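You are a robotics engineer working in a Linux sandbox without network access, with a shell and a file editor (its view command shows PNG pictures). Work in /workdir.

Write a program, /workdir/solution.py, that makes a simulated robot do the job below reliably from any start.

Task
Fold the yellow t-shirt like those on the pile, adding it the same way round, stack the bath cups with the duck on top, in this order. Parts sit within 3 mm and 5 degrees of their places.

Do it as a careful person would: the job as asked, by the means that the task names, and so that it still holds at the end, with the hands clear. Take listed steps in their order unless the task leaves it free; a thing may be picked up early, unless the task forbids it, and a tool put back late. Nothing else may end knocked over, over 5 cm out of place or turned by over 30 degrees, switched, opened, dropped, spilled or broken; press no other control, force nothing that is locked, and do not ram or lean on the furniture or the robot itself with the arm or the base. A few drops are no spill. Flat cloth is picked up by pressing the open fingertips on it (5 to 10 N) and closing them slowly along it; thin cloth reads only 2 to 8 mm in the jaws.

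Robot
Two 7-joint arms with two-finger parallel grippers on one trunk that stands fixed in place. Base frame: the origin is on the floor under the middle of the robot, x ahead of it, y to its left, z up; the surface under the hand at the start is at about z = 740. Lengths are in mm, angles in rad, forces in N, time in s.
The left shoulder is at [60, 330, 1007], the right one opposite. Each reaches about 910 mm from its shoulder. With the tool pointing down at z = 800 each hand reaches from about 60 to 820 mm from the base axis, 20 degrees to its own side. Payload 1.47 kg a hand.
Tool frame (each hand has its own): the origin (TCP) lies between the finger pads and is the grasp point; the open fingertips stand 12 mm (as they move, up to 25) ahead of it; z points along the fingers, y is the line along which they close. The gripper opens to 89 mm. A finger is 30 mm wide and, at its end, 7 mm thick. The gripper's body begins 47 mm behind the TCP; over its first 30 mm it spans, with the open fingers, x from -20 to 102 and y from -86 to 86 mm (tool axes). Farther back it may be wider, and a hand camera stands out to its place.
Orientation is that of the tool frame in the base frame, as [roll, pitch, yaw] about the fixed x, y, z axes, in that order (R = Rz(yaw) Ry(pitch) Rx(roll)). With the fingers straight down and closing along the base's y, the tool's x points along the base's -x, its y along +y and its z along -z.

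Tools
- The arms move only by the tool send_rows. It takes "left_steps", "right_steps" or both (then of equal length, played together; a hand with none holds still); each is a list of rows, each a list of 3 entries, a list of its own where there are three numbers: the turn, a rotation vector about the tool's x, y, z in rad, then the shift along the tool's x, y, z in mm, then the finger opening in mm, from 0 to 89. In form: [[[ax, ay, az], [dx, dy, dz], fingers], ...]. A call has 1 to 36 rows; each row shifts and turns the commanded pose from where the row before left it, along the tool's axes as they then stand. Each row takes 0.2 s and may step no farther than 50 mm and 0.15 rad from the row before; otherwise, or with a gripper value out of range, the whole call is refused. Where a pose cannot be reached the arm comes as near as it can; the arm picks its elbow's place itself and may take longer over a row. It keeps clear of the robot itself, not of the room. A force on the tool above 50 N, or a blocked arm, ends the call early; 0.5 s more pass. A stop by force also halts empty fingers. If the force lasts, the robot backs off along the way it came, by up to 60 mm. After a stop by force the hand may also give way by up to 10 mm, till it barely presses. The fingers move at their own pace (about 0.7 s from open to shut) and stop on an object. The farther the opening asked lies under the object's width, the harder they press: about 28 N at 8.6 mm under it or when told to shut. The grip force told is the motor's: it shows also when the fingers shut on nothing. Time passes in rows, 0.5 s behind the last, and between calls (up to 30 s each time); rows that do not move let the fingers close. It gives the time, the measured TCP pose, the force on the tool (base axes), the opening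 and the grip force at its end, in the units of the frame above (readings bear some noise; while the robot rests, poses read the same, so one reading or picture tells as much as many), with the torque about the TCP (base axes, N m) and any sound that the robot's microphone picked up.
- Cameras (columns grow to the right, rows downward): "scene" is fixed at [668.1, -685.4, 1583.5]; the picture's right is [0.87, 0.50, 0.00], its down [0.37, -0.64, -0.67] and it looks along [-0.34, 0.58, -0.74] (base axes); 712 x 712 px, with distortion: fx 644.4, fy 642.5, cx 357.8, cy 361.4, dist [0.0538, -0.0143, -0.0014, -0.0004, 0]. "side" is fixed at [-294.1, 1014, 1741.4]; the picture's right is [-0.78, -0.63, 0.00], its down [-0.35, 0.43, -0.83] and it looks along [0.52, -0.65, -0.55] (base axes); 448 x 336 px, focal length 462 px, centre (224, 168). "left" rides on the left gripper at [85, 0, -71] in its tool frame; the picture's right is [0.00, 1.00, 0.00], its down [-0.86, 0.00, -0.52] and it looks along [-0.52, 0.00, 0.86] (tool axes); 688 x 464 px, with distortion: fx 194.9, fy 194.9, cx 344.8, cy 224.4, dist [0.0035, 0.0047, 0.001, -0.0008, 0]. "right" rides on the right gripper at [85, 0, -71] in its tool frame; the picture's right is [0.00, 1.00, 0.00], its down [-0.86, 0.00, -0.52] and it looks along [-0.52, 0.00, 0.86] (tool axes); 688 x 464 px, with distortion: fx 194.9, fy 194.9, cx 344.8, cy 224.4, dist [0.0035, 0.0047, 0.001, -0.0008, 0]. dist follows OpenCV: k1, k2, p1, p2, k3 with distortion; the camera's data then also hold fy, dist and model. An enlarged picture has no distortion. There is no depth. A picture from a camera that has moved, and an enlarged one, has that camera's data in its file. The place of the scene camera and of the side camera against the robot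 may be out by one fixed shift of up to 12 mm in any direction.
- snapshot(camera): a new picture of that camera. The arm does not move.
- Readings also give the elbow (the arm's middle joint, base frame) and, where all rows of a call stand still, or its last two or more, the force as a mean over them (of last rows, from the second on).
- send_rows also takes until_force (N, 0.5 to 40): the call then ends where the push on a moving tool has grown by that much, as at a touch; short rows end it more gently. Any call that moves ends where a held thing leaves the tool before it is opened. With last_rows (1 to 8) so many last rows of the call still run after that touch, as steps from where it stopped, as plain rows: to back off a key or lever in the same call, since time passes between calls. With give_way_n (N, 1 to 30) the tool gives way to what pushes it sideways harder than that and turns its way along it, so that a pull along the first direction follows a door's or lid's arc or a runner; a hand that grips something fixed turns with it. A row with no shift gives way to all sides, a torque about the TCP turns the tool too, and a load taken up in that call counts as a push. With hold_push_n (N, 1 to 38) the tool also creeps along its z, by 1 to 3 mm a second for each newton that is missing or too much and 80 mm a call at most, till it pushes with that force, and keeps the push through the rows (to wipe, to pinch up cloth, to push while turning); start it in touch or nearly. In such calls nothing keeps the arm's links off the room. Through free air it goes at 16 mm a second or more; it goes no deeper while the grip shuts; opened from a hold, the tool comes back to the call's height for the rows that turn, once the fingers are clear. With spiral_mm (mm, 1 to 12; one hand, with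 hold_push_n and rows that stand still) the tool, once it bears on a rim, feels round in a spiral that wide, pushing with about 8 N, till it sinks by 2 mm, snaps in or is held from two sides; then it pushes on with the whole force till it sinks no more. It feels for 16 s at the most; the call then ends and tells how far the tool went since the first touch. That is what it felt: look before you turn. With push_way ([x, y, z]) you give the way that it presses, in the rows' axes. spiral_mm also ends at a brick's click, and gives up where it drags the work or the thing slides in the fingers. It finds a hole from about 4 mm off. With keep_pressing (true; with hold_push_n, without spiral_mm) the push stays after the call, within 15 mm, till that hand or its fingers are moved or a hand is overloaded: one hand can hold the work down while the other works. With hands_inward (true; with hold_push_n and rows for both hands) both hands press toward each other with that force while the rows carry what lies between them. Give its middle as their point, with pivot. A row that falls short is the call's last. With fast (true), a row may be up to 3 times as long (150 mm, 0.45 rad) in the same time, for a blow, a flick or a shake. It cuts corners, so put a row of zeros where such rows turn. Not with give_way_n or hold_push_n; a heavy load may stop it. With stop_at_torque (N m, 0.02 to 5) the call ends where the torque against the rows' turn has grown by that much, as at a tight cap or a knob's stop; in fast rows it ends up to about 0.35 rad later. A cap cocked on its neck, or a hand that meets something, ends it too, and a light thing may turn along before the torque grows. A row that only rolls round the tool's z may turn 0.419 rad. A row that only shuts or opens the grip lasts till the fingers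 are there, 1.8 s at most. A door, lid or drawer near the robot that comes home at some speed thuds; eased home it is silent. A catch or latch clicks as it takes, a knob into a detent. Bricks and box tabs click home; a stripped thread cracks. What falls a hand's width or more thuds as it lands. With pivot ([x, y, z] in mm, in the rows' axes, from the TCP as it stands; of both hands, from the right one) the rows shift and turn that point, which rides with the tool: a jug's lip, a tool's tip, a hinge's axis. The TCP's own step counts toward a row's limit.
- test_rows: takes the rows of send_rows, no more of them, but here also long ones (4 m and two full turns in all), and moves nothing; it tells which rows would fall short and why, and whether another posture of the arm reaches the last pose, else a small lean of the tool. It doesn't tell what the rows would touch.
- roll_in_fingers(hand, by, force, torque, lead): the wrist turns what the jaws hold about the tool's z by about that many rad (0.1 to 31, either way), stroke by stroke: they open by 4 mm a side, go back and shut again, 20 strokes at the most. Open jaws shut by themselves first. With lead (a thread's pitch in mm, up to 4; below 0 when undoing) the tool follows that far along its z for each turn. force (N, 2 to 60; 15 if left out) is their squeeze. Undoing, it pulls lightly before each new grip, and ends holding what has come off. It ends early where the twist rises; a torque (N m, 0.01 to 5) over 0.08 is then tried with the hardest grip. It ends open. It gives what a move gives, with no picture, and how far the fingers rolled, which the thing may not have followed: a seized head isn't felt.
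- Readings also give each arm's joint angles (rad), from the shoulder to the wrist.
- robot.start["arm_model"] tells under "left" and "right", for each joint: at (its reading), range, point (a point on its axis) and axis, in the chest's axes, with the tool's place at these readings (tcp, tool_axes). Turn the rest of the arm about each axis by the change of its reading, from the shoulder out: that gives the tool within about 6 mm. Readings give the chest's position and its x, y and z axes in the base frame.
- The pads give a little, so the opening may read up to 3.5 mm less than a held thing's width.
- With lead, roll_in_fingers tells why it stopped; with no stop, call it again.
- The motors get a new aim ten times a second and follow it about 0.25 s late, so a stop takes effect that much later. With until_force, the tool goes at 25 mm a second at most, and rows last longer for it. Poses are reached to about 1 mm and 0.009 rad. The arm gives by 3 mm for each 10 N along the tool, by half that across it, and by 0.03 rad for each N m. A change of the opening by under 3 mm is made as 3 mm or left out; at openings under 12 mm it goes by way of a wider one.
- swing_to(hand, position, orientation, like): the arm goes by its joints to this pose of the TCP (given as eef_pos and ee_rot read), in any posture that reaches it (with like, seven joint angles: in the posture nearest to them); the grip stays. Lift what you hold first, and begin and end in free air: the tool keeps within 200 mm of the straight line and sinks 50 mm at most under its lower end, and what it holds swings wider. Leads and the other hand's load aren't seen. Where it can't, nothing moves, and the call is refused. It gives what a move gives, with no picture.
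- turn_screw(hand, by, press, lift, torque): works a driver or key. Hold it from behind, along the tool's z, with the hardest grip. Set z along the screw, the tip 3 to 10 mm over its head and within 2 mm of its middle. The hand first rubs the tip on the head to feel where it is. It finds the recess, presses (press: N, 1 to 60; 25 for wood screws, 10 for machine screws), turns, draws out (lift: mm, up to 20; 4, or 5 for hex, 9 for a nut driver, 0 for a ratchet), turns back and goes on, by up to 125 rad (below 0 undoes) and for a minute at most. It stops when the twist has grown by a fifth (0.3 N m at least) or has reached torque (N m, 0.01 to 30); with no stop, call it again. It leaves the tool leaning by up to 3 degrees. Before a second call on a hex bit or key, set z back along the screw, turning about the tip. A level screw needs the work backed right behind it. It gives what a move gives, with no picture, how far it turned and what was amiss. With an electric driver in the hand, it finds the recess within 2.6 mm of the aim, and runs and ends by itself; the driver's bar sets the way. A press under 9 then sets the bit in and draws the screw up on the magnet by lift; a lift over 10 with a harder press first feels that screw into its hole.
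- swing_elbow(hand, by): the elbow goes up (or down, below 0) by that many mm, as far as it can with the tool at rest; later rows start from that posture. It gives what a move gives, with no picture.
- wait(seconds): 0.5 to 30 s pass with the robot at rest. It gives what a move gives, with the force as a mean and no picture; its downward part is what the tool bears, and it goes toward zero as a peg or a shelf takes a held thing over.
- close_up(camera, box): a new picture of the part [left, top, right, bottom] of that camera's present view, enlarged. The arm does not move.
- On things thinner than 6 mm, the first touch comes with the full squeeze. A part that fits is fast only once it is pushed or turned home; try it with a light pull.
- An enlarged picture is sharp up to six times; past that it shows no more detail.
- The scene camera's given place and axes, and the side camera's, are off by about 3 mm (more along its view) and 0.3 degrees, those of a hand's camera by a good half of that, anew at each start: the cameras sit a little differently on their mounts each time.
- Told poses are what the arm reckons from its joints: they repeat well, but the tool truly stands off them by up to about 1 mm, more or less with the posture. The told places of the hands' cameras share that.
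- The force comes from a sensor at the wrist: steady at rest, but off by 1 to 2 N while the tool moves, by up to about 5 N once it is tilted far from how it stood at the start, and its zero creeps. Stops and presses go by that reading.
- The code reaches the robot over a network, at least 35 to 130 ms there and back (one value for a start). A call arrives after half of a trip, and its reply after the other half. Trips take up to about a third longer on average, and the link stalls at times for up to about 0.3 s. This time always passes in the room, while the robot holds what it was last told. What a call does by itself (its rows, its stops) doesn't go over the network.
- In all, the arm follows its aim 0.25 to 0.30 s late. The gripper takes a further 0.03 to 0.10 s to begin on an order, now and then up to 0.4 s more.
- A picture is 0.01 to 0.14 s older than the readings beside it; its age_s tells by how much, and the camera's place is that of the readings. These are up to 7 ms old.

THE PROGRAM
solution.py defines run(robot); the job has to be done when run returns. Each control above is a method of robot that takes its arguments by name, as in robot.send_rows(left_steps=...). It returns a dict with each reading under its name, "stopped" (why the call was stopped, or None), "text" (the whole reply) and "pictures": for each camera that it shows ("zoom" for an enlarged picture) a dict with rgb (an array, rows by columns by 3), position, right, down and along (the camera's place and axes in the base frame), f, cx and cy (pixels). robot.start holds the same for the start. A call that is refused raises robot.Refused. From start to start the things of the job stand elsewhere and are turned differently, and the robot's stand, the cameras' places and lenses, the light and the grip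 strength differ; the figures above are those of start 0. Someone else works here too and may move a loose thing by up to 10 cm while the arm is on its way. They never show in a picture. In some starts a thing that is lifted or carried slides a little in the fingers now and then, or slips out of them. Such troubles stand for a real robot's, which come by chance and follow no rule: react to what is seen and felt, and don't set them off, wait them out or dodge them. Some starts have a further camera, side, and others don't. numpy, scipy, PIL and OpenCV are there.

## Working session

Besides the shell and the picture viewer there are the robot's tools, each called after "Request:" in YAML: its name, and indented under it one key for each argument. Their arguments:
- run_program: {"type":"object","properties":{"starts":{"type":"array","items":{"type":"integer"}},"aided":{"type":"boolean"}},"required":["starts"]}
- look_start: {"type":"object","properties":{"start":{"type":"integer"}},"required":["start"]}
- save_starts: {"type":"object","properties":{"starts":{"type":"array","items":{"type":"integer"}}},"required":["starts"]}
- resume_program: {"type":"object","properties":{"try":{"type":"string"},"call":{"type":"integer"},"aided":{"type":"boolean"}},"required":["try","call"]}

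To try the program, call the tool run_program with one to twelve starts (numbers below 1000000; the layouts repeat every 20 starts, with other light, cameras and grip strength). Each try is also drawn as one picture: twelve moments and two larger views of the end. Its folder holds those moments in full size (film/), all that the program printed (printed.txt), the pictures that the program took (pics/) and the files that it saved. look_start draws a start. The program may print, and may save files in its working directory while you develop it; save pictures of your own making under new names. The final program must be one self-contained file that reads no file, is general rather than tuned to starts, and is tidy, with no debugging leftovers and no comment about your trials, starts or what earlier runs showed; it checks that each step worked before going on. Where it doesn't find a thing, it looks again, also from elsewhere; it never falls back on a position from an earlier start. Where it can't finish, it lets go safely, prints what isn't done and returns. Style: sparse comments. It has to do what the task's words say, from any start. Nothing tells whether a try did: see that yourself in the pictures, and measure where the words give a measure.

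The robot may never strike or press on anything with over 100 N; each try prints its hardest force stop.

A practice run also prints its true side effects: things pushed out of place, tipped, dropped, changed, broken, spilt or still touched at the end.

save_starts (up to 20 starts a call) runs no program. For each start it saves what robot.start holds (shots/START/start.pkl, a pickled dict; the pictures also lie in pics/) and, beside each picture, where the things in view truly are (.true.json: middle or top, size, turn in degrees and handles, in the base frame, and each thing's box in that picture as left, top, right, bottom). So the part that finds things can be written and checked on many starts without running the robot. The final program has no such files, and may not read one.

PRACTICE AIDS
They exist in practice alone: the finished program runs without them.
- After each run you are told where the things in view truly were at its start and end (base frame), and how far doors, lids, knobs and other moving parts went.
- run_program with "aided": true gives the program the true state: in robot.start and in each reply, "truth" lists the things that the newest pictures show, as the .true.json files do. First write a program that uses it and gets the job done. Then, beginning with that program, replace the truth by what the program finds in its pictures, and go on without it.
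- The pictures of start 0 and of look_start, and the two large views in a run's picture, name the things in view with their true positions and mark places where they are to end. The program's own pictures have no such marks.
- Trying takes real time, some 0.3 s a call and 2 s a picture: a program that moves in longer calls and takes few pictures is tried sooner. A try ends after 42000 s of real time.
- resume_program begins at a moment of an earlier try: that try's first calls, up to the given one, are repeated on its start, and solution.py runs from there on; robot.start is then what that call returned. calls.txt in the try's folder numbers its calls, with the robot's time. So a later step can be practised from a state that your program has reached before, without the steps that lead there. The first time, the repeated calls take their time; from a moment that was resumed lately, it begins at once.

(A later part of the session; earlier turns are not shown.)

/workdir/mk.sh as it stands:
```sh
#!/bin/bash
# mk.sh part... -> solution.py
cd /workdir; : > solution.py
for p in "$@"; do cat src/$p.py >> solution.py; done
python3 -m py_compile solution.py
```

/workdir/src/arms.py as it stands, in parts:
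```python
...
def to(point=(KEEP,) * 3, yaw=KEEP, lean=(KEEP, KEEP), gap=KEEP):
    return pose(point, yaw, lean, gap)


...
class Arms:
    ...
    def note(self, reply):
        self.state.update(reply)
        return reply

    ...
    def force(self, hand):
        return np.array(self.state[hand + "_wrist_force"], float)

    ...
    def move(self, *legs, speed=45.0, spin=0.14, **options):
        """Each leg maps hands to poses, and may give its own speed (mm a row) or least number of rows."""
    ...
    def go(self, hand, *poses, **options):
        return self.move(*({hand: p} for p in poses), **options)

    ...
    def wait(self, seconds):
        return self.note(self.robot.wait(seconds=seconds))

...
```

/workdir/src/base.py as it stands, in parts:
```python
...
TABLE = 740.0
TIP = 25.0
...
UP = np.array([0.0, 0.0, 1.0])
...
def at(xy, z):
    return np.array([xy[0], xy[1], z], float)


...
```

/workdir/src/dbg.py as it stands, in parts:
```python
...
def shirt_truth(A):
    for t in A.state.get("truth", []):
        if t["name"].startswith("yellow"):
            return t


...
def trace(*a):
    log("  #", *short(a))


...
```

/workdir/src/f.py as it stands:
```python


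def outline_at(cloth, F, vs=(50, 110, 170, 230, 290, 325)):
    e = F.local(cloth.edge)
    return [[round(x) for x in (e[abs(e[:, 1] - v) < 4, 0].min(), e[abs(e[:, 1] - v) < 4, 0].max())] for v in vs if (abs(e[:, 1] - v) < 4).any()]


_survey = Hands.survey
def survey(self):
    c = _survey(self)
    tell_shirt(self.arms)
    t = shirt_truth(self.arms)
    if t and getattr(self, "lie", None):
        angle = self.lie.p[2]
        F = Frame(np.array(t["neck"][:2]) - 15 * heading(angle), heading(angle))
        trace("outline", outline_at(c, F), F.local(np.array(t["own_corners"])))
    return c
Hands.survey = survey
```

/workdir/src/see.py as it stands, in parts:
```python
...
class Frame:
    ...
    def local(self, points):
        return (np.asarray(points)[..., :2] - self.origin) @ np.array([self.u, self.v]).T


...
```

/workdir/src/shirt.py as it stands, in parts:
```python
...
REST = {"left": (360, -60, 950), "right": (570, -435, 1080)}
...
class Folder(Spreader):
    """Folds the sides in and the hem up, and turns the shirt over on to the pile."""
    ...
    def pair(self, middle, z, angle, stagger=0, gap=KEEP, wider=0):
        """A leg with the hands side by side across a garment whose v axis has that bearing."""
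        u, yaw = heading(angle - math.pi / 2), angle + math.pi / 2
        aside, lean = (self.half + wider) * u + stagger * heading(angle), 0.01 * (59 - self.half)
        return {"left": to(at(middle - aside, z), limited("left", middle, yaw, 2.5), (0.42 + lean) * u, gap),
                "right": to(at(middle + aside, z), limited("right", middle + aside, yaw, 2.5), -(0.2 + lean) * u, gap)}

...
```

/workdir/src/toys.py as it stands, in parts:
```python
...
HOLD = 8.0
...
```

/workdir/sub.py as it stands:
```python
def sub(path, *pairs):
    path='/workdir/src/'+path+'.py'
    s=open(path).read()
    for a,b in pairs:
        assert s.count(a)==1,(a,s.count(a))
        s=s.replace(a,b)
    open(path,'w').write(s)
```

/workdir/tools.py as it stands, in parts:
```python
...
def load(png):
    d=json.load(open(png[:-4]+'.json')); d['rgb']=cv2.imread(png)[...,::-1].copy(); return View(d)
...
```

```bash
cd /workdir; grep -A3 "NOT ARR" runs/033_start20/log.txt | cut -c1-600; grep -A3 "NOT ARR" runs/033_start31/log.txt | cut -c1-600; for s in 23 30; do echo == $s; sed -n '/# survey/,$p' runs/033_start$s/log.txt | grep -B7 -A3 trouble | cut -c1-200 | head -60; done
```

```text
[3846|305.0] NOT ARRIVED L[ 426 -374  877] y3.39 l0.64 o20.5 f[-0.2  0.   0.1] R[ 595 -321  880] y3.39 l0.29 o20.0 f[ 0.1  0.9 -0.7] e-402
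   q [1.19, 1.07, 0.12, 0.77, -0.76, 1.08, 1.78] [-0.52, 0.67, 0.79, 1.44, -0.46, 1.52, 0.07]
      ['left hand out of reach, approached as far as the arm can: row 2 (row 2: the arm would meet the other arm; short by 14.0 mm and 0.0 rad)', "left joints allow a turn about the tool's z of: [4.887, -0.524]", "right joints allow a turn about the tool's z of: [3.142, 0.0]"]
  # drift left [0.45, 1.0, -0.06, -1.17, -0.74, -0.06, 1.77]
[1865|201.9] NOT ARRIVED L[ 382 -316  893] y3.31 l0.52 o28.8 f[-0.2 -0.4 -0.6] R[ 563 -288  888] y3.36 l0.31 o29.6 f[-0.4 -0.8 -0.2] e-474
   q [1.27, 0.91, 0.01, 0.93, -0.55, 1.26, 1.6] [-0.79, 1.03, 1.45, 1.51, -0.89, 1.78, 0.45]
      ['left hand out of reach, approached as far as the arm can: row 11 (row 11: the arm would meet the other arm; short by 14.0 mm and 0.07 rad)', "left joints allow a turn about the tool's z of: [4.712, -0.175]", "right joints allow a turn about the tool's z of: [0.0, -3.665]"]
[1950|209.6] pinch L[ 426 -320  748] y3.36 l0.54 o2.0 f[-0.5 -1.   0.6] R[ 520 -297  748] y3.36 l0.31 o2.8 f[ 0.2 -0.7  2.6] e-517
--
[2188|220.9] NOT ARRIVED L[ 430 -382  873] y3.36 l0.67 o20.0 f[-1.  -0.6  0.2] R[ 563 -355  875] y3.36 l0.31 o19.6 f[-0.3 -0.3 -0.2] e-378
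   q [1.27, 1.08, -0.07, 0.79, -0.62, 0.98, 1.74] [-0.41, 0.49, 0.5, 1.61, -0.28, 1.41, -0.06]
      ['left hand out of reach, approached as far as the arm can: row 1 (row 1: the arm would meet the other arm; short by 7.0 mm and 0.0 rad)', "left joints allow a turn about the tool's z of: [4.887, -1.396]", "right joints allow a turn about the tool's z of: [3.316, -2.618]"]
  # drift left [0.52, 1.01, -0.24, -1.14, -0.6, -0.15, 1.73]
== 23
  # measure orange cup True ['460.9', '178.5', '797.0'] 0.0 2.16
  # seat [-0.02, -1.13, -0.23] True
  # measure orange cup False ['499.4', '125.5', '774.7'] 0.0 2.27
  # off [0.45, -1.1, 0.08]
  # survey {'orange cup': [504, 133], 'green cup': [633, 84], 'teal cup': [585, 166], 'blue cup': [404, -7.33], 'purple cup': [693, 218], 'duck': [466, 210]}
  # grasp [14, 15, [633, 84, 748, 4.24, -0.0, -0.0, 68]]
  # measure green cup False ['635.3', '88.1', '744.8'] 0.0 2.43
  # trouble something is under the fingers
  # survey {'orange cup': [504, 133], 'green cup': [709, 69], 'teal cup': [585, 167], 'blue cup': [404, -6.88], 'purple cup': [693, 218], 'duck': [466, 210]}
  # grasp [16, 15, [709, 69, 748, 3.88, -0.0, -0.0, 68]]
  # measure green cup False ['706.6', '71.4', '744.9'] 0.0 2.37
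--
  # off [-0.6, 0.33, 0.44]
  # survey {'purple cup': [498, 125], 'duck': [466, 210]}
  # grasp [12, 15, [466, 210, 748, 4.85, 0.02, -0.15, 49]]
  # measure duck False ['466.6', '207.1', '740.0'] 3.83 0.9
  # grasp [7.45, 15, [467, 207, 748, 0.72, -0.45, -0.4, 49]]
  # measure duck False ['464.0', '211.1', '740.0'] 3.67 0.93
  # measure purple cup False ['497.1', '130.2', '897.0'] 0.0 2.65
  # trouble the tower is not as it was
  # survey {'purple cup': [499, 124], 'duck': [464, 213]}
  # grasp [14, 15, [464, 213, 748, 5.11, 0.06, -0.14, 49]]
  # measure duck False ['464.5', '210.1', '740.0'] 3.75 0.9
  # grasp [6.87, 15, [464, 210, 748, 0.85, -0.3, -0.34, 51]]
  # measure duck False ['461.7', '213.5', '740.0'] 3.74 0.91
  # measure purple cup False ['497.5', '129.6', '897.0'] 0.0 2.91
  # trouble the tower is not as it was
  # survey {'purple cup': [504, 128], 'duck': [461, 209]}
  # grasp [16, 15, [461, 209, 748, 5.35, 0.09, -0.12, 49]]
  # measure duck False ['461.4', '212.2', '740.0'] 3.83 0.9
  # grasp [9.19, 15, [461, 212, 748, 0.73, -0.45, -0.4, 49]]
  # measure duck False ['459.0', '215.0', '740.0'] 3.78 0.93
  # measure purple cup False ['497.1', '130.3', '896.8'] 0.0 2.59
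  # trouble the tower is not as it was
  # survey {'purple cup': [503, 128], 'duck': [459, 211]}
  # grasp [15, 15, [459, 211, 748, 2.98, 0.59, -0.1, 49]]
  # measure duck False ['455.8', '212.3', '740.0'] 3.73 0.93
== 30
  # measure purple cup False ['500.2', '129.9', '893.3'] 0.0 2.65
  # off [0.29, -1.31, 0.25]
  # survey {'purple cup': [497, 125], 'duck': [504, 208]}
  # grasp [11, 15, [504, 208, 748, 4.25, -0.13, -0.27, 49]]
  # measure duck False ['504.9', '205.8', '740.0'] 3.39 0.91
  # grasp [-0.87, 15, [505, 206, 748, 0.74, -0.59, -0.54, 54]]
  # measure duck False ['505.5', '208.8', '740.0'] 3.41 0.93
  # trouble something is under the fingers
  # survey {'purple cup': [498, 125], 'duck': [504, 207]}
  # grasp [13, 15, [504, 207, 748, 4.37, -0.1, -0.28, 49]]
  # measure duck False ['504.9', '205.7', '740.0'] 3.4 0.91
  # grasp [0.58, 15, [505, 206, 748, 0.74, -0.59, -0.54, 54]]
  # measure duck False ['505.7', '208.7', '740.0'] 3.43 0.93
  # trouble something is under the fingers
  # survey {'purple cup': [502, 131], 'duck': [504, 207]}
  # grasp [14, 15, [504, 207, 748, 5.0, 0.08, -0.29, 49]]
  # measure duck False ['506.1', '205.4', '740.0'] 3.44 0.9
```

View /workdir/runs/033_start29/film.png

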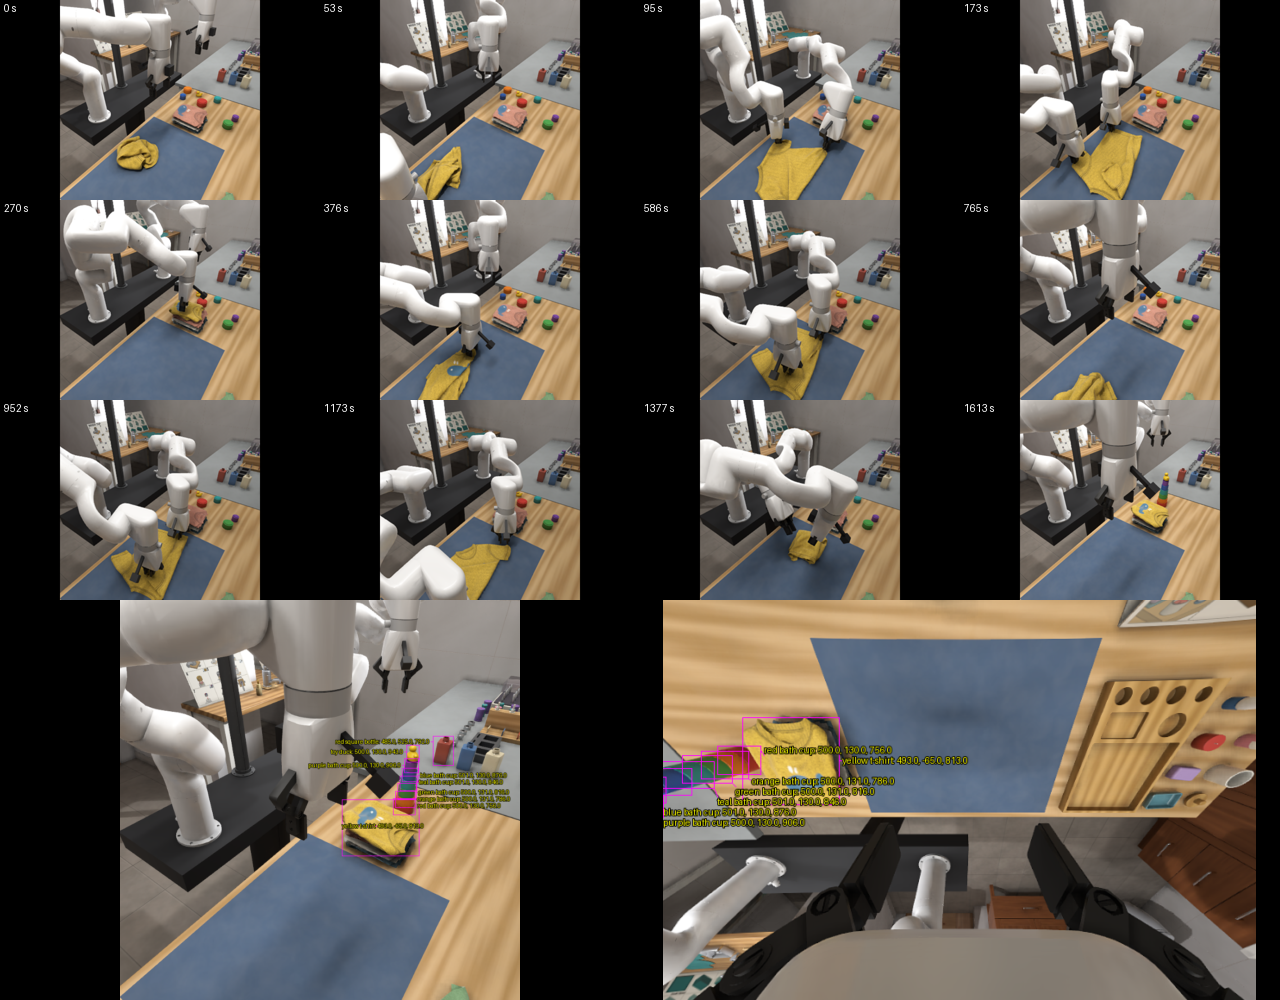

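```bash
cd /workdir && for s in 20 22 24 26 27 28; do echo == $s; sed -n '/# survey/,$p' runs/033_start$s/log.txt | grep -B4 -A3 trouble | cut -c1-170 | head -9; done; echo; for s in 23 30; do tail -12 runs/033_start$s/log.txt | cut -c1-170; echo; done
```

```text
== 20
  # survey {'orange cup': [503, 129], 'green cup': [701, 102], 'teal cup': [620, 107], 'blue cup': [416, 133], 'purple cup': [640, 209], 'duck': [563, 222]}
  # grasp [15, 15, [701, 102, 748, 2.8, -0.0, 0.0, 68]]
  # measure green cup False ['697.8', '119.0', '750.2'] 0.0 1.1
  # measure green cup False ['691.5', '129.2', '753.7'] 0.0 1.29
  # trouble the green cup is not as expected
  # survey {'orange cup': [503, 129], 'green cup': [764, 90], 'teal cup': [620, 107], 'blue cup': [416, 133], 'purple cup': [640, 209], 'duck': [563, 222]}
  # grasp [15, 15, [764, 90, 748, 2.56, 0.13, -0.08, 68]]
  # measure green cup False ['761.0', '101.7', '740.1'] 0.0 2.17
== 22
  # survey {'green cup': [712, 122], 'teal cup': [583, 113], 'blue cup': [380, 108], 'purple cup': [748, 237], 'duck': [571, 235], 'orange cup': [501, 130]}
  # grasp [15, 15, [712, 122, 748, 2.83, -0.0, 0.0, 68]]
  # measure green cup False ['725.5', '133.3', '736.0'] 0.0 1.07
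  # measure green cup False ['701.7', '150.6', '753.0'] 0.0 1.26
  # trouble the green cup is not as expected
  # survey {'green cup': [749, 172], 'teal cup': [583, 113], 'blue cup': [380, 108], 'purple cup': [748, 237], 'duck': [571, 235]}
  # survey {'green cup': [749, 172], 'teal cup': [583, 113], 'blue cup': [380, 108], 'purple cup': [748, 237], 'duck': [571, 235], 'orange cup': [501, 130]}
  # grasp [16, 15, [749, 172, 748, 2.29, -0.0, 0.0, 68]]
== 24
  # survey {'blue cup': [386, 121], 'purple cup': [637, 220], 'duck': [561, 224], 'teal cup': [502, 130]}
  # grasp [12, 15, [386, 121, 748, 0.07, 0.15, 0.01, 56]]
  # measure blue cup False ['394.6', '131.1', '750.9'] 0.0 1.16
  # measure blue cup False ['403.9', '94.9', '754.9'] 0.0 1.24
  # trouble the blue cup is not as expected
  # survey {'blue cup': [330, 75], 'purple cup': [636, 220], 'duck': [561, 225]}
  # survey {'blue cup': [330, 75], 'purple cup': [636, 220], 'duck': [561, 225], 'teal cup': [502, 130]}
  # grasp [16, 15, [330, 75, 748, 1.76, -0.0, 0.0, 56]]
== 26
  # survey {'green cup': [498, 136], 'teal cup': [578, 198], 'blue cup': [396, 134], 'purple cup': [757, 100], 'duck': [440, 221]}
  # grasp [15, 15, [578, 198, 748, 3.02, -0.0, 0.0, 62]]
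  # measure teal cup False ['570.0', '222.4', '747.8'] 0.0 1.14
  # measure teal cup False ['561.8', '223.1', '752.4'] 0.0 1.24
  # trouble the teal cup is not as expected
  # survey {'green cup': [498, 137], 'teal cup': [519, 248], 'blue cup': [396, 134], 'purple cup': [757, 100], 'duck': [440, 221]}
  # grasp [16, 15, [519, 248, 748, 3.59, -0.0, -0.0, 62]]
  # measure teal cup False ['520.5', '252.3', '740.8'] 0.0 2.32
== 27
  # survey {'green cup': [495, 129], 'teal cup': [660, 145], 'blue cup': [392, 128], 'purple cup': [761, 142], 'duck': [504, 233]}
  # grasp [15, 15, [660, 145, 748, 2.84, -0.0, 0.0, 62]]
  # measure teal cup False ['654.8', '144.1', '751.5'] 0.0 1.07
  # measure teal cup False ['635.9', '131.0', '753.5'] 0.0 1.25
  # trouble the teal cup is not as expected
  # survey {'green cup': [496, 129], 'teal cup': [625, 198], 'blue cup': [392, 128], 'purple cup': [761, 142], 'duck': [504, 233]}
  # grasp [17, 15, [625, 198, 748, 2.54, -0.0, 0.0, 62]]
  # measure teal cup False ['629.8', '201.7', '741.4'] 0.0 2.46
== 28
  # measure duck False ['433.2', '222.0', '740.0'] 3.65 0.98
  # grasp [13, 15, [433, 222, 748, 3.73, -0.0, -0.0, 50]]
  # measure duck False ['433.2', '222.0', '740.0'] 0.0 0.0
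  # measure duck False ['433.2', '222.0', '740.0'] 0.0 0.0
  # trouble the duck is not as expected
  # survey {'duck': [369, 235]}
  # survey {'duck': [369, 235], 'purple cup': [505, 130]}
  # grasp [16, 15, [369, 235, 748, 2.72, -0.0, 0.0, 49]]

  # measure purple cup False ['497.1', '130.3', '896.8'] 0.0 2.59
  # trouble the tower is not as it was
  # survey {'purple cup': [503, 128], 'duck': [459, 211]}
  # grasp [15, 15, [459, 211, 748, 2.98, 0.59, -0.1, 49]]
  # measure duck False ['455.8', '212.3', '740.0'] 3.73 0.93
  # grasp [9.97, 15, [456, 212, 748, 4.1, -0.17, -0.25, 53]]
  # measure duck False ['459.4', '212.7', '740.0'] 3.77 0.9
  # measure purple cup False ['499.9', '126.1', '894.6'] 0.0 2.37
  # measure duck True ['458.5', '176.4', '949.1'] 1.82 0.76
  # seat [-0.02, -0.06, -0.1] True
  # measure duck False ['498.9', '127.7', '927.6'] 1.92 0.96
  # off [-1.0, 1.6, 0.0]

  # seat [0.36, -0.33, 3.84] True
  # measure duck False ['498.8', '128.8', '926.4'] 4.91 0.97
  # off [0.8, -3.4, 0.0]
  # grasp [20, 15, [499, 129, 931, 3.59, -0.0, -0.0, 49]]
  # measure duck False ['498.4', '127.0', '923.0'] 4.85 0.94
  # grasp [18, 15, [498, 127, 931, 1.71, 0.02, -0.15, 49]]
  # measure duck False ['499.8', '130.0', '923.0'] 4.92 0.88
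  # measure purple cup False ['499.6', '130.8', '893.8'] 0.0 3.26
  # measure duck True ['459.9', '181.3', '945.3'] 5.42 0.83
  # seat [-0.12, 0.05, -1.81] True
  # measure duck False ['499.6', '129.8', '926.8'] -0.87 0.89
  # off [0.0, -1.0, 0.0]
```

```bash
cd /workdir && for d in runs/033_*; do echo -n "${d#runs/033_} z:"; grep "# measure" $d/log.txt | grep "cup False" | sed -E "s/.*'([0-9.]+)'\] 0.0 ([0-9.]+)/\1 \2/" | awk '{z=($1-725)%30-15; if($2>1.8) printf " %.0f", z}'; echo; echo -n "    off:"; grep "# off" $d/log.txt | sed 's/  # off//' | tr -d '\n' | sed 's/, /,/g'; echo;  echo -n "    seat:"; grep "# seat" $d/log.txt | sed -E 's/.*, ([-0-9.]+)\] (.).*/\1\2/' | tr '\n' ' '; echo; done
```

```text
start20 z: 0 0 0 0 0 -0 1 1 1 -0 -0 -0 1 1 2 2
    off: [0.72,-1.0,0.04] [0.2,0.48,-0.37] [0.55,-0.08,0.5] [0.75,-0.0,0.18] [0.16,-1.23,0.34] [0.4,0.2,0.0]
    seat:0.24T -0.4T -0.1T -1.1T -0.88T -1.7T 
start21 z: 2 2 2 2 3 3 2 2 3 3 4 4 2 3 3 2
    off: [0.08,-0.05,0.48] [1.59,-0.68,-0.08] [0.08,-0.12,0.12] [-0.42,0.16,0.13] [0.28,-0.78,0.01] [-1.2,0.0,0.0]
    seat:0.04T -0.6T -0.9T -1.51T -0.93T 0.0T 
start22 z: -1 -1 -1 -1 -0 -1 -0 -0 -0 -0 -0 -1 -1 0 0 0
    off: [0.68,0.0,-0.27] [-0.08,-0.24,-0.42] [-0.64,-0.96,-0.1] [0.71,-0.28,-0.12] [0.64,-1.78,0.08] [-0.4,-0.6,0.0]
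    seat:-0.26T -0.7T -0.2T -0.96T -1.45T -1.8T 
start23 z: 4 5 5 5 5 5 5 5 5 5 5 5 5 6 5 6 7 7 7 5
    off: [0.45,-1.1,0.08] [0.59,1.14,-0.19] [-0.47,-1.03,0.18] [1.11,-0.82,0.16] [-0.6,0.33,0.44] [-1.0,1.6,0.0]
    seat:-0.23T -0.44T -0.05T -0.48T -0.89T -0.1T 
start24 z: -3 -4 -4 -4 -4 -4 -3 -4 -3 -3 -3 -3 -3 -3 -2 -2
    off: [0.42,-0.89,-0.09] [0.39,-0.37,-0.03] [-0.17,-0.34,0.64] [1.09,-0.26,0.29] [-0.5,-1.02,0.41] [0.0,-1.6,0.0]
    seat:-0.1T 0.02T -0.07T -0.58T -0.86T -2.4T 
start25 z: 3 3 3 2 3 3 3 3 3 4 4 4 4 4 4 4
    off: [-0.19,-0.85,0.05] [-0.32,-0.23,-0.21] [1.26,0.55,-0.24] [0.47,-0.7,-0.03] [-0.49,-0.85,-0.04] [0.0,1.8,0.0]
    seat:-0.41T -0.03T -0.61T -0.11T -1.14T -0.69T 
start26 z: 0 0 0 1 0 0 1 0 0 1 0 0 1 0 1 1
    off: [0.98,-0.08,0.33] [0.49,-0.8,0.03] [0.08,-0.79,0.19] [0.99,1.43,0.15] [0.14,-1.51,0.64] [0.6,-0.6,0.0]
    seat:-0.1T -1.07T -0.44T -0.57T -1.02T -2.72T 
start27 z: 2 1 2 1 2 2 1 2 1 2 2 2 2 3 3 2
    off: [0.46,0.37,0.25] [0.45,-0.84,-0.21] [0.53,-0.46,-0.14] [0.39,-0.22,0.05] [1.18,-0.42,0.28] [-1.6,1.4,0.0]
    seat:-0.38T -0.62T -0.47T -0.62T -1.07T -0.53T 
start28 z: 0 0 1 1 1 1 1 1 1 1 1 2 2 1 2 2
    off: [1.01,-0.18,0.57] [-0.66,-0.56,-0.36] [-0.68,-0.17,0.29] [1.31,0.25,0.68] [0.63,-1.61,1.18] [-0.6,-1.0,0.0]
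    seat:-0.56T -0.03T -0.28T -0.58T 0.1T -1.0T 
start29 z: 1 1 1 1 1 1 1 1 1 2 2 2 2 2 2 2
    off: [0.02,0.31,-0.28] [0.17,-0.29,-0.37] [0.76,-1.5,-0.03] [0.61,-0.87,0.04] [-0.76,-1.08,0.04] [-0.2,-1.0,0.0]
    seat:-0.21T -0.92T -0.43T -0.38T -1.15T -0.95T 
start30 z: 3 2 2 3 2 3 3 2 3 3 3 3 3 3 3 3 4
    off: [0.09,0.57,-0.06] [0.42,-0.23,0.08] [0.2,-1.45,0.21] [1.11,0.18,0.39] [0.29,-1.31,0.25] [0.8,-3.4,0.0] [0.0,-1.0,0.0]
    seat:0.09T -0.02T 0.01T -0.3T -0.92T 3.84T -1.81T 
start31 z: -3 -3 -3 -3 -3 -3 -3 -2 -3 -2 -3 -2 -2 -2 -2 -2
    off: [1.06,-0.32,-0.04] [0.59,0.69,-0.4] [-0.75,-1.92,-0.21] [0.4,-0.04,0.15] [-0.49,-0.09,-0.07] [1.0,-0.8,0.0]
    seat:0.2T -0.76T -0.58T -0.55T -1.15T -3.64T 
```

```bash
cd /workdir && cat > pf.py <<'EOF'
import numpy as np, math
def show(rows):
    for name,(px,py,a),mid,cs,neck in rows:
        v=np.array([math.cos(math.radians(a-90)),math.sin(math.radians(a-90))]); u=np.array([v[1],-v[0]])
        f=lambda p: np.round([(np.array(p[:2])-(px,py))@u,(np.array(p[:2])-(px,py))@v]).astype(int).tolist()
        print(name,'mid',f(mid),'neck',f(neck),'hems',f(cs[0]),f(cs[1]),'sleeves',f(cs[2]),f(cs[3]))
if __name__=='__main__':
    show([
(20,(454,-48,-110),(434,-43),[(535,9),(465,-79),(474,-23),(435,-71)],(529,-78)),
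(21,(585,-51,-88),(556,-54),[(635,-1),(634,-91),(572,-38),(573,-84)],(650,-56)),
(22,(483,-39,-81),(460,-38),[(543,13),(546,-64),(465,-5),(475,-75)],(548,-19)),
(23,(580,-60,-100),(553,-55),[(660,-27),(625,-85),(581,-16),(563,-92)],(640,-75)),
(24,(507,-43,-103),(484,-45),[(561,-11),(521,-103),(514,-14),(486,-78)],(584,-62)),
(25,(608,-113,-109),(585,-107),[(695,-70),(639,-188),(607,-76),(575,-134)],(670,-134)),
(26,(468,-34,-72),(458,-43),[(522,34),(539,-74),(470,10),(455,-78)],(557,-27)),
(27,(507,-108,-98),(492,-105),[(575,-63),(553,-150),(527,-81),(489,-127)],(591,-113)),
(28,(562,-34,-74),(545,-34),[(610,26),(616,-49),(561,8),(557,-37)],(634,3)),
(29,(511,-57,-84),(493,-65),[(572,-13),(528,-98),(530,-36),(497,-92)],(597,-72)),
(30,(622,-58,-129),(602,-47),[(706,-65),(601,-160),(642,-24),(592,-66)],(679,-96)),
(31,(629,-114,-54),(608,-133),[(607,-78),(678,-126),(612,-92),(639,-158)],(700,-79)),
])
EOF
python3 pf.py; grep -h "shirt" runs/033_start29/log.txt | sed -n '5,9p'; python3 - <<'EOF'
import json,glob
f=glob.glob('/workdir/shots/0/pics/*scene.true.json')
print(f)
for t in json.load(open(f[0])):
    if 'shirt' in t['name']: print(t)
EOF
```

```text
20 mid [-2, 21] neck [-3, -81] hems [81, -57] [-25, -21] sleeves [30, -10] [-28, 10]
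21 mid [-2, 29] neck [-7, -65] hems [48, -52] [-42, -48] sleeves [13, 13] [-33, 13]
22 mid [5, 23] neck [10, -67] hems [42, -67] [-35, -58] sleeves [36, 12] [-34, 14]
23 mid [0, 27] neck [-4, -62] hems [46, -73] [-17, -49] sleeves [44, 7] [-34, 11]
24 mid [-7, 22] neck [-1, -79] hems [43, -45] [-55, -27] sleeves [30, 0] [-39, 13]
25 mid [-2, 24] neck [0, -65] hems [69, -68] [-61, -54] sleeves [35, 13] [-31, 24]
26 mid [-5, 12] neck [-21, -87] hems [48, -72] [-60, -55] sleeves [41, -15] [-38, 26]
27 mid [1, 15] neck [7, -84] hems [54, -61] [-35, -51] sleeves [30, -16] [-21, 15]
28 mid [5, 16] neck [16, -79] hems [44, -63] [-29, -48] sleeves [41, -11] [-2, 6]
29 mid [-6, 19] neck [-24, -84] hems [37, -65] [-43, -13] sleeves [19, -21] [-33, 18]
30 mid [-4, 22] neck [6, -68] hems [47, -70] [-92, -48] sleeves [39, 6] [-25, 18]
31 mid [-3, 28] neck [-13, -78] hems [42, -3] [-39, -33] sleeves [28, 1] [-41, 18]
   shirt [[361, -233, 742], [585, -194, 754], [732, -414, 754], [351, -501, 743]] neck [564.0, -526.0, 742.0] open 0.96 top 758.0
   shirt [[368, -231, 742], [488, -221, 746], [510, -462, 755], [358, -499, 743]] neck [572.0, -525.0, 742.0] open 0.73 top 768.0
   shirt [[446, -214, 758], [485, -224, 746], [501, -464, 752], [564, -443, 765]] neck [561.0, -529.0, 742.0] open 0.52 top 771.0
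   shirt [[491, -387, 744], [534, -367, 750], [459, -289, 749], [530, -273, 754]] neck [515.0, -357.0, 742.0] open 0.27 top 781.0
  # step 5 the shirt does not lie neatly on the pile
['/workdir/shots/0/pics/000_scene.true.json']Traceback (most recent call last):
  File "<stdin>", line 5, in <module>
TypeError: string indices must be integers, not 'str'
```

```bash
cd /workdir && grep -h "trouble\|# step" runs/0[23]*/log.txt | sed -E 's/(red|orange|green|teal|blue|purple) cup/X cup/' | cut -c1-110 | sort | uniq -c | sort -rn | head -30; grep -l "cup is not in the f\|duck is not in the f\|turned in" runs/*/log.txt; grep -h "   !" runs/0[23]*/log.txt | cut -c1-160 | sort | uniq -c | sort -rn | head; grep -h STOP runs/0[23]*/log.txt | sed 's/.*STOP//' | cut -c1-150 | sort | uniq -c | sort -rn | head
```

```text
     27   # trouble the X cup is not as expected
     24   # trouble a hand does not get to the cloth
     15   # step 0 the shirt could not be spread
     14   # step 5 the shirt does not lie neatly on the pile
      9   # trouble the cloth is not in the fingers
      6   # trouble the cloth could not be carried: out of reach
      6   # step 0 practice stop
      5   # step 3 the cloth is not in the fingers
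      5   # step 3 a fold has gone wrong
      4   # trouble the tower is not as it was
      4   # trouble something is under the fingers
      2   # step 3 a hand does not get to the cloth
      1   # trouble the duck is not as expected
      1   # step 4 a fold has gone wrong
      2    ! ['heard: thud']
      1    ! ['heard: thud, thud']
      4  stopped in row 7 (left hand): the arm was blocked (arm near the other arm); the commanded pose is now the measured one
      2  stopped in row 7 (left hand): the arm was blocked (hand on the other arm); the commanded pose is now the measured one
      1  stopped in row 7 (left hand): the force on the tool passed its limit at 57 N (the readings are from after the stop); the commanded pose is now the me
      1  stopped in row 5 (left hand): the force on the tool passed its limit at 61 N (the readings are from after the stop); the commanded pose is now the me
      1  stopped in row 3 (left hand): the force on the tool passed its limit at 68 N (the readings are from after the stop); the commanded pose is now the me
      1  stopped in row 3 (left hand): the force on the tool passed its limit at 62 N (the readings are from after the stop); the commanded pose is now the me
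      1  stopped in row 2 (left hand): the force on the tool passed its limit at 66 N (the readings are from after the stop); the commanded pose is now the me
      1  stopped in row 1 (right hand): the held thing left the tool; the commanded pose is now the measured one
      1  stopped in row 1 (left hand): the held thing left the tool; the commanded pose is now the measured one
```

```bash
cd /workdir && grep -il "slip\|slid\|left the\|thud" runs/*/calls.txt | head -20; head -5 runs/033_start21/calls.txt | cut -c1-200; grep -c "" runs/033_start21/calls.txt; grep -h "True \[" runs/0{24,30,32,33}*/log.txt | grep cup | awk '{print $(NF-1)}' | sort -n | uniq -c
```

```text
1 4.0 s swing_to
2 8.0 s send_rows
3 8.1 s snapshot
4 8.8 s send_rows
5 11.6 s send_rows
282
      1 -0.05
      1 -0.02
     12 -0.01
     33 -0.0
     84 0.0
     46 0.01
      2 0.02
      1 0.03
```

```bash
cd /workdir && grep -l "heard: thud" runs/0[23]*/log.txt; grep -B3 -A4 "heard: thud" runs/0[23]*/log.txt | cut -c1-210 | head -40; grep -B2 -A2 "held thing left" runs/0[23]*/log.txt | cut -c1-250; grep -B2 "not in the fingers" runs/03*/log.txt | cut -c1-200
```

```text
runs/023_start0/log.txt
runs/023_start9/log.txt
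runs/023_start0/log.txt-[87|54.3] NOT ARRIVED L[430 141 900] y3.01 l0.00 o40.3 f[ 0.1 -0.2 -0.2] R[ 449 -420 1000] y6.28 l0.00 o88.9 f[ 0.1  0.2 -0.3]
runs/023_start0/log.txt-      ["left joints allow a turn about the tool's z of: [3.316, -2.793]"]
runs/023_start0/log.txt-[94|57.6] touch L[500 130 884] y3.01 l0.00 o40.3 f[ 0.1 -0.1  0. ] touch
runs/023_start0/log.txt:   ! ['heard: thud']
runs/023_start0/log.txt:   ! ['heard: thud, thud']
runs/023_start0/log.txt-    blue ([470.0, -188.0, 24.0], [-2.0, 49.0], 103, -91.0) [497.0, 132.0, 756.0]
runs/023_start0/log.txt-[101|61.1] NOT ARRIVED L[503 130 793] y3.01 l0.22 o58.1 f[-0.9  0.6  2.6] R[ 449 -420 1000] y6.28 l0.00 o88.9 f[-0.3  0.5 -0.3] STOP stopped in row 5 (left hand): the force on the tool p
runs/023_start0/log.txt-      ["left joints allow a turn about the tool's z of: [4.189, -2.793]", 'stops so far: 1, the hardest at 61 N', 'stopped in row 5 (left hand): the force on the tool passed its limit at
runs/023_start0/log.txt-[110|63.2] NOT ARRIVED L[631 193 793] y3.00 l0.23 o58.1 f[ 1.1 -1.2  2.6] R[ 450 -420 1000] y6.28 l0.00 o88.9 f[ 0.4  0.4 -0.7] STOP stopped in row 7 (left hand): the force on the tool p
--
runs/023_start9/log.txt-    blue ([364.0, 131.0, 756.0], [740.0, 773.0], 0, 106.0) [501.0, 130.0, 756.0]
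runs/023_start9/log.txt-[85|70.5] grip purple L[715  99 749] y3.00 l0.00 o34.8 f[0.1 0.  0.2]
runs/023_start9/log.txt-   grasp 18.2
runs/023_start9/log.txt:   ! ['heard: thud']
runs/023_start9/log.txt-[100|77.4] touch L[497 128 782] y3.00 l0.00 o34.8 f[-0.1  0.   0.3] touch
runs/023_start9/log.txt-    purple ([498.0, 128.0, 789.0], [773.0, 806.0], 0, 71.0) [501.0, 130.0, 756.0]
runs/023_start9/log.txt-[114|87.0] grip toy duck L[440 215 750] y3.81 l0.00 o33.1 f[0.1 0.2 0. ]
runs/023_start9/log.txt-   grasp 25.2
runs/023_start9/log.txt-[57|47.6] touch L[500 126 816] y4.08 l0.01 o47.2 f[0.  0.  0.5] touch
runs/023_start9/log.txt-    teal ([501.0, 127.0, 821.0], [802.0, 840.0], 4, 120.0) [501.0, 130.0, 756.0]
runs/023_start9/log.txt:[68|56.3] grip blue L[366 122 753] y3.20 l0.01 o34.1 f[-0.9  0.1  4.6] STOP stopped in row 1 (left hand): the held thing left the tool; the commanded pose is now the measured one
runs/023_start9/log.txt-   grasp 1.0
runs/023_start9/log.txt-[74|61.4] touch L[497 128 835] y3.20 l0.01 o36.0 f[ 0.  -0.1  0. ]
--
runs/030_start3/log.txt-  # spread 0 None 38692 False [[[569, -221], [487, -396], False]]
runs/030_start3/log.txt-[758|73.0] pinch L[ 569 -227  744] y1.52 l0.24 o4.4 f[0.  0.1 1.8] R[ 486 -396  744] y1.13 l0.00 o2.0 f[ 0.7 -0.2  1.3] e-507
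runs/030_start3/log.txt:[866|78.2] lay_out L[ 395 -240 1149] y1.97 l0.30 o4.4 f[0.1 0.5 0.1] R[ 397 -461 1150] y1.59 l0.00 o0.8 f[ 0.2  0.6 -0.2] e-505 STOP stopped in row 1 (right hand): the held thing left the tool; the commanded pose is now the me
runs/030_start3/log.txt-  # trouble the cloth is not in the fingers
runs/030_start3/log.txt-   shirt [[449, -323, 759], [394, -288, 742], [379, -351, 772], [541, -405, 751]] neck [429.0, -355.0, 741.0] open 0.22 top 814.0
runs/030_start13/log.txt-  # box [526, -420] 98 [153, 337] 0.9 False
runs/030_start13/log.txt-[3570|262.0] pinch L[ 444 -274  748] y3.29 l0.42 o4.4 f[ 0.1 -0.6  1.8] R[ 563 -255  742] y3.29 l0.20 o0.0 f[-0.4  0.2 -0.2] e-489
runs/030_start13/log.txt:  # step 3 the cloth is not in the fingers
--
runs/030_start13/log.txt-  # box [524, -415] 97 [153, 335] 0.9 False
runs/030_start13/log.txt-[3681|276.7] pinch L[ 444 -268  748] y3.27 l0.42 o4.8 f[ 0.  -0.5  1.2] R[ 565 -253  742] y3.26 l0.20 o0.0 f[-0.3  0.1 -0.2] e-481
runs/030_start13/log.txt:  # step 3 the cloth is not in the fingers
--
runs/030_start3/log.txt-[758|73.0] pinch L[ 569 -227  744] y1.52 l0.24 o4.4 f[0.  0.1 1.8] R[ 486 -396  744] y1.13 l0.00 o2.0 f[ 0.7 -0.2  1.3] e-507
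runs/030_start3/log.txt-[866|78.2] lay_out L[ 395 -240 1149] y1.97 l0.30 o4.4 f[0.1 0.5 0.1] R[ 397 -461 1150] y1.59 l0.00 o0.8 f[ 0.2  0.6 -0.2] e-505 STOP stopped in row 1 (right hand): the held thi
runs/030_start3/log.txt:  # trouble the cloth is not in the fingers
--
runs/030_start3/log.txt-[3929|320.4] pinch L[ 426 -241  746] y3.40 l0.42 o1.2 f[-0.4  0.3  0.1] R[ 544 -209  744] y3.40 l0.20 o4.0 f[-0.6  0.   1. ] e-495
runs/030_start3/log.txt-  # dragged 145 168 16
runs/030_start3/log.txt:  # step 3 the cloth is not in the fingers
--
runs/030_start6/log.txt-  # box [519, -374] 105 [152, 340] 0.92 False
runs/030_start6/log.txt-[2226|175.3] pinch L[ 419 -236  746] y3.40 l0.42 o0.0 f[ 0.4  0.3 -0.2] R[ 537 -205  744] y3.40 l0.20 o4.0 f[-0.1 -0.2  1.6] e-498
runs/030_start6/log.txt:  # step 3 the cloth is not in the fingers
--
runs/030_start6/log.txt-  # box [518, -369] 106 [152, 337] 0.92 False
runs/030_start6/log.txt-[2343|189.5] pinch L[ 417 -234  746] y3.42 l0.42 o0.0 f[ 0.1  0.3 -0.1] R[ 533 -200  744] y3.42 l0.20 o3.6 f[ 0.  -0.2  1.2] e-493
runs/030_start6/log.txt:  # step 3 the cloth is not in the fingers
--
runs/033_start21/log.txt-  # spread 0 None 36840 False [[[568, -218], [493, -390], False]]
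runs/033_start21/log.txt-[760|78.8] pinch L[ 568 -224  745] y1.51 l0.22 o3.9 f[ 0.9 -0.6  2. ] R[ 492 -390  744] y1.16 l0.00 o0.0 f[0.1 0.6 1.8] e-509
runs/033_start21/log.txt:  # trouble the cloth is not in the fingers
```

```bash
cd /workdir && cp src/shirt.py src/shirt_033.py && cp /tmp/t.py piles.py && python3 - <<'EOF'
from sub import sub
sub('shirt',
("F(-55, drag + 25)","F(-55, drag + 12)"),
("np.full(9, drag + 215)","np.full(9, drag + 205)"),
("((171, 150, 0), (111, 125, -0.5), (62, 97, -1), (25, 58, -1))","((162, 158, 0), (97, 134, -0.5), (44, 102, -1), (4, 60, -1))"),
("""        A.move(self.pair(F(aside, collar + 15), TABLE + 130, angle, -stagger))
""","""        A.move(self.pair(F(aside, collar - 5), TABLE + 120, angle, -stagger), self.pair(F(aside, collar + 150), TABLE + 150, angle))
"""),
("stagger, gap, 45))","stagger, gap, 30))"),
("(160, 174), (21, 20)","(160, 182), (21, 22)"),
("((-105, 950), (-45, 927), (25, 870), (60, 816))","((-105, 950), (-48, 927), (20, 870), (54, 816))"),
("A.move(self.pair(P(0, 75), 830, angle), self.pair(P(0, 75), 920, angle))","A.move(self.pair(P(0, 69), 830, angle), self.pair(P(0, 69), 920, angle))"),
("""        self.arms.note(self.arms.robot.swing_to(hand=hand, position=(REST[hand] + TIP * UP).tolist(),
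                                                orientation=[math.pi, 0, yaw], like=list(self.postures[hand])))
""","""        self.arms.swing(hand, REST[hand], yaw, self.postures[hand])
"""),
)
sub('arms',
("""    def wait(self, seconds):
        return self.note(self.robot.wait(seconds=seconds))
""","""    def swing(self, hand, point, yaw, joints):
        \"\"\"Goes by the joints to a place with the fingers down, if there is a way.\"\"\"
        with suppress(self.robot.Refused):
            self.note(self.robot.swing_to(hand=hand, position=(point + TIP * UP).tolist(), orientation=[math.pi, 0, yaw], like=list(joints)))
"""),
("""    def force(self, hand):
        return np.array(self.state[hand + "_wrist_force"], float)

""",""))
sub('base',("import math\n","import math\nfrom contextlib import suppress\n"))
sub('dbg',("A.force(h)","np.array(s[h + '_wrist_force'])"))
sub('toys',
("if abs(error) > 6:","if abs(error) > 12:"),
("""        A.go("left", to(at(foot, level + HOLD)), until_force=5)
""","""        A.go("left", to(at(foot, level + max(HOLD, 3 + 15 * math.sin(np.linalg.norm(s[4:6]))))), until_force=5)
"""))
EOF
cat >> src/f.py <<'EOF'


_on_pile = Folder.on_pile
def on_pile(self):
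    c = _on_pile(self)
    t = shirt_truth(self.arms)
    if t:
        P = self.pile.frame
        trace("truth pile", P.local(np.array(t["own_corners"])), [int(c[2]) for c in t["own_corners"]], "neck", P.local(np.array(t["neck"])), t["neck"][2], "top", t["top_z"])
    return c
Folder.on_pile = on_pile
EOF
python3 - <<'EOF'
import json
f='/workdir/shots/0/pics/000_scene.true.json'
j=json.load(open(f)); print(list(j.keys()))
for k,v in j.items():
    if isinstance(v,list):
        for t in v:
            if isinstance(t,dict) and 'shirt' in t.get('name',''): print(t)
EOF
./mk.sh base arms see toysee dbg shirt toys main f e && python3 -c "import solution" && echo ok; ls runs/032_start9 runs/032_start9/pics 2>&1 | head -12
```

```text
['time_s', 'things']
{'name': 'yellow t-shirt', 'centre': [416.0, -413.0, 762.0], 'corners': [[353.0, -322.0, 749.0], [381.0, -488.0, 755.0], [485.0, -462.0, 759.0], [489.0, -333.0, 744.0]], 'top_z': 808.0, 'own_corners': [[443.0, -366.0, 742.0], [473.0, -426.0, 742.0], [445.0, -461.0, 741.0], [350.0, -334.0, 741.0]], 'lies_open': 0.28, 'neck': [423.0, -442.0, 770.0], 'box': [226, 499, 372, 633]}
{'name': 'folded pink t-shirt', 'centre': [453.0, -49.0, 790.0], 'size': [163.0, 178.0, 20.0], 'yaw': -110.0, 'tilt': 0, 'foot_top_z': [780.0, 800.0], 'box': [372, 336, 499, 439]}
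{'name': 'folded cream t-shirt', 'centre': [451.0, -65.0, 770.0], 'size': [163.0, 178.0, 20.0], 'yaw': -108.0, 'tilt': 0, 'foot_top_z': [758.0, 782.0], 'box': [369, 378, 493, 449]}
ok
ls: cannot access 'runs/032_start9/pics': No such file or directory
runs/032_start9:
calls.txt
film.png
log.txt
printed.txt
solution.py
```

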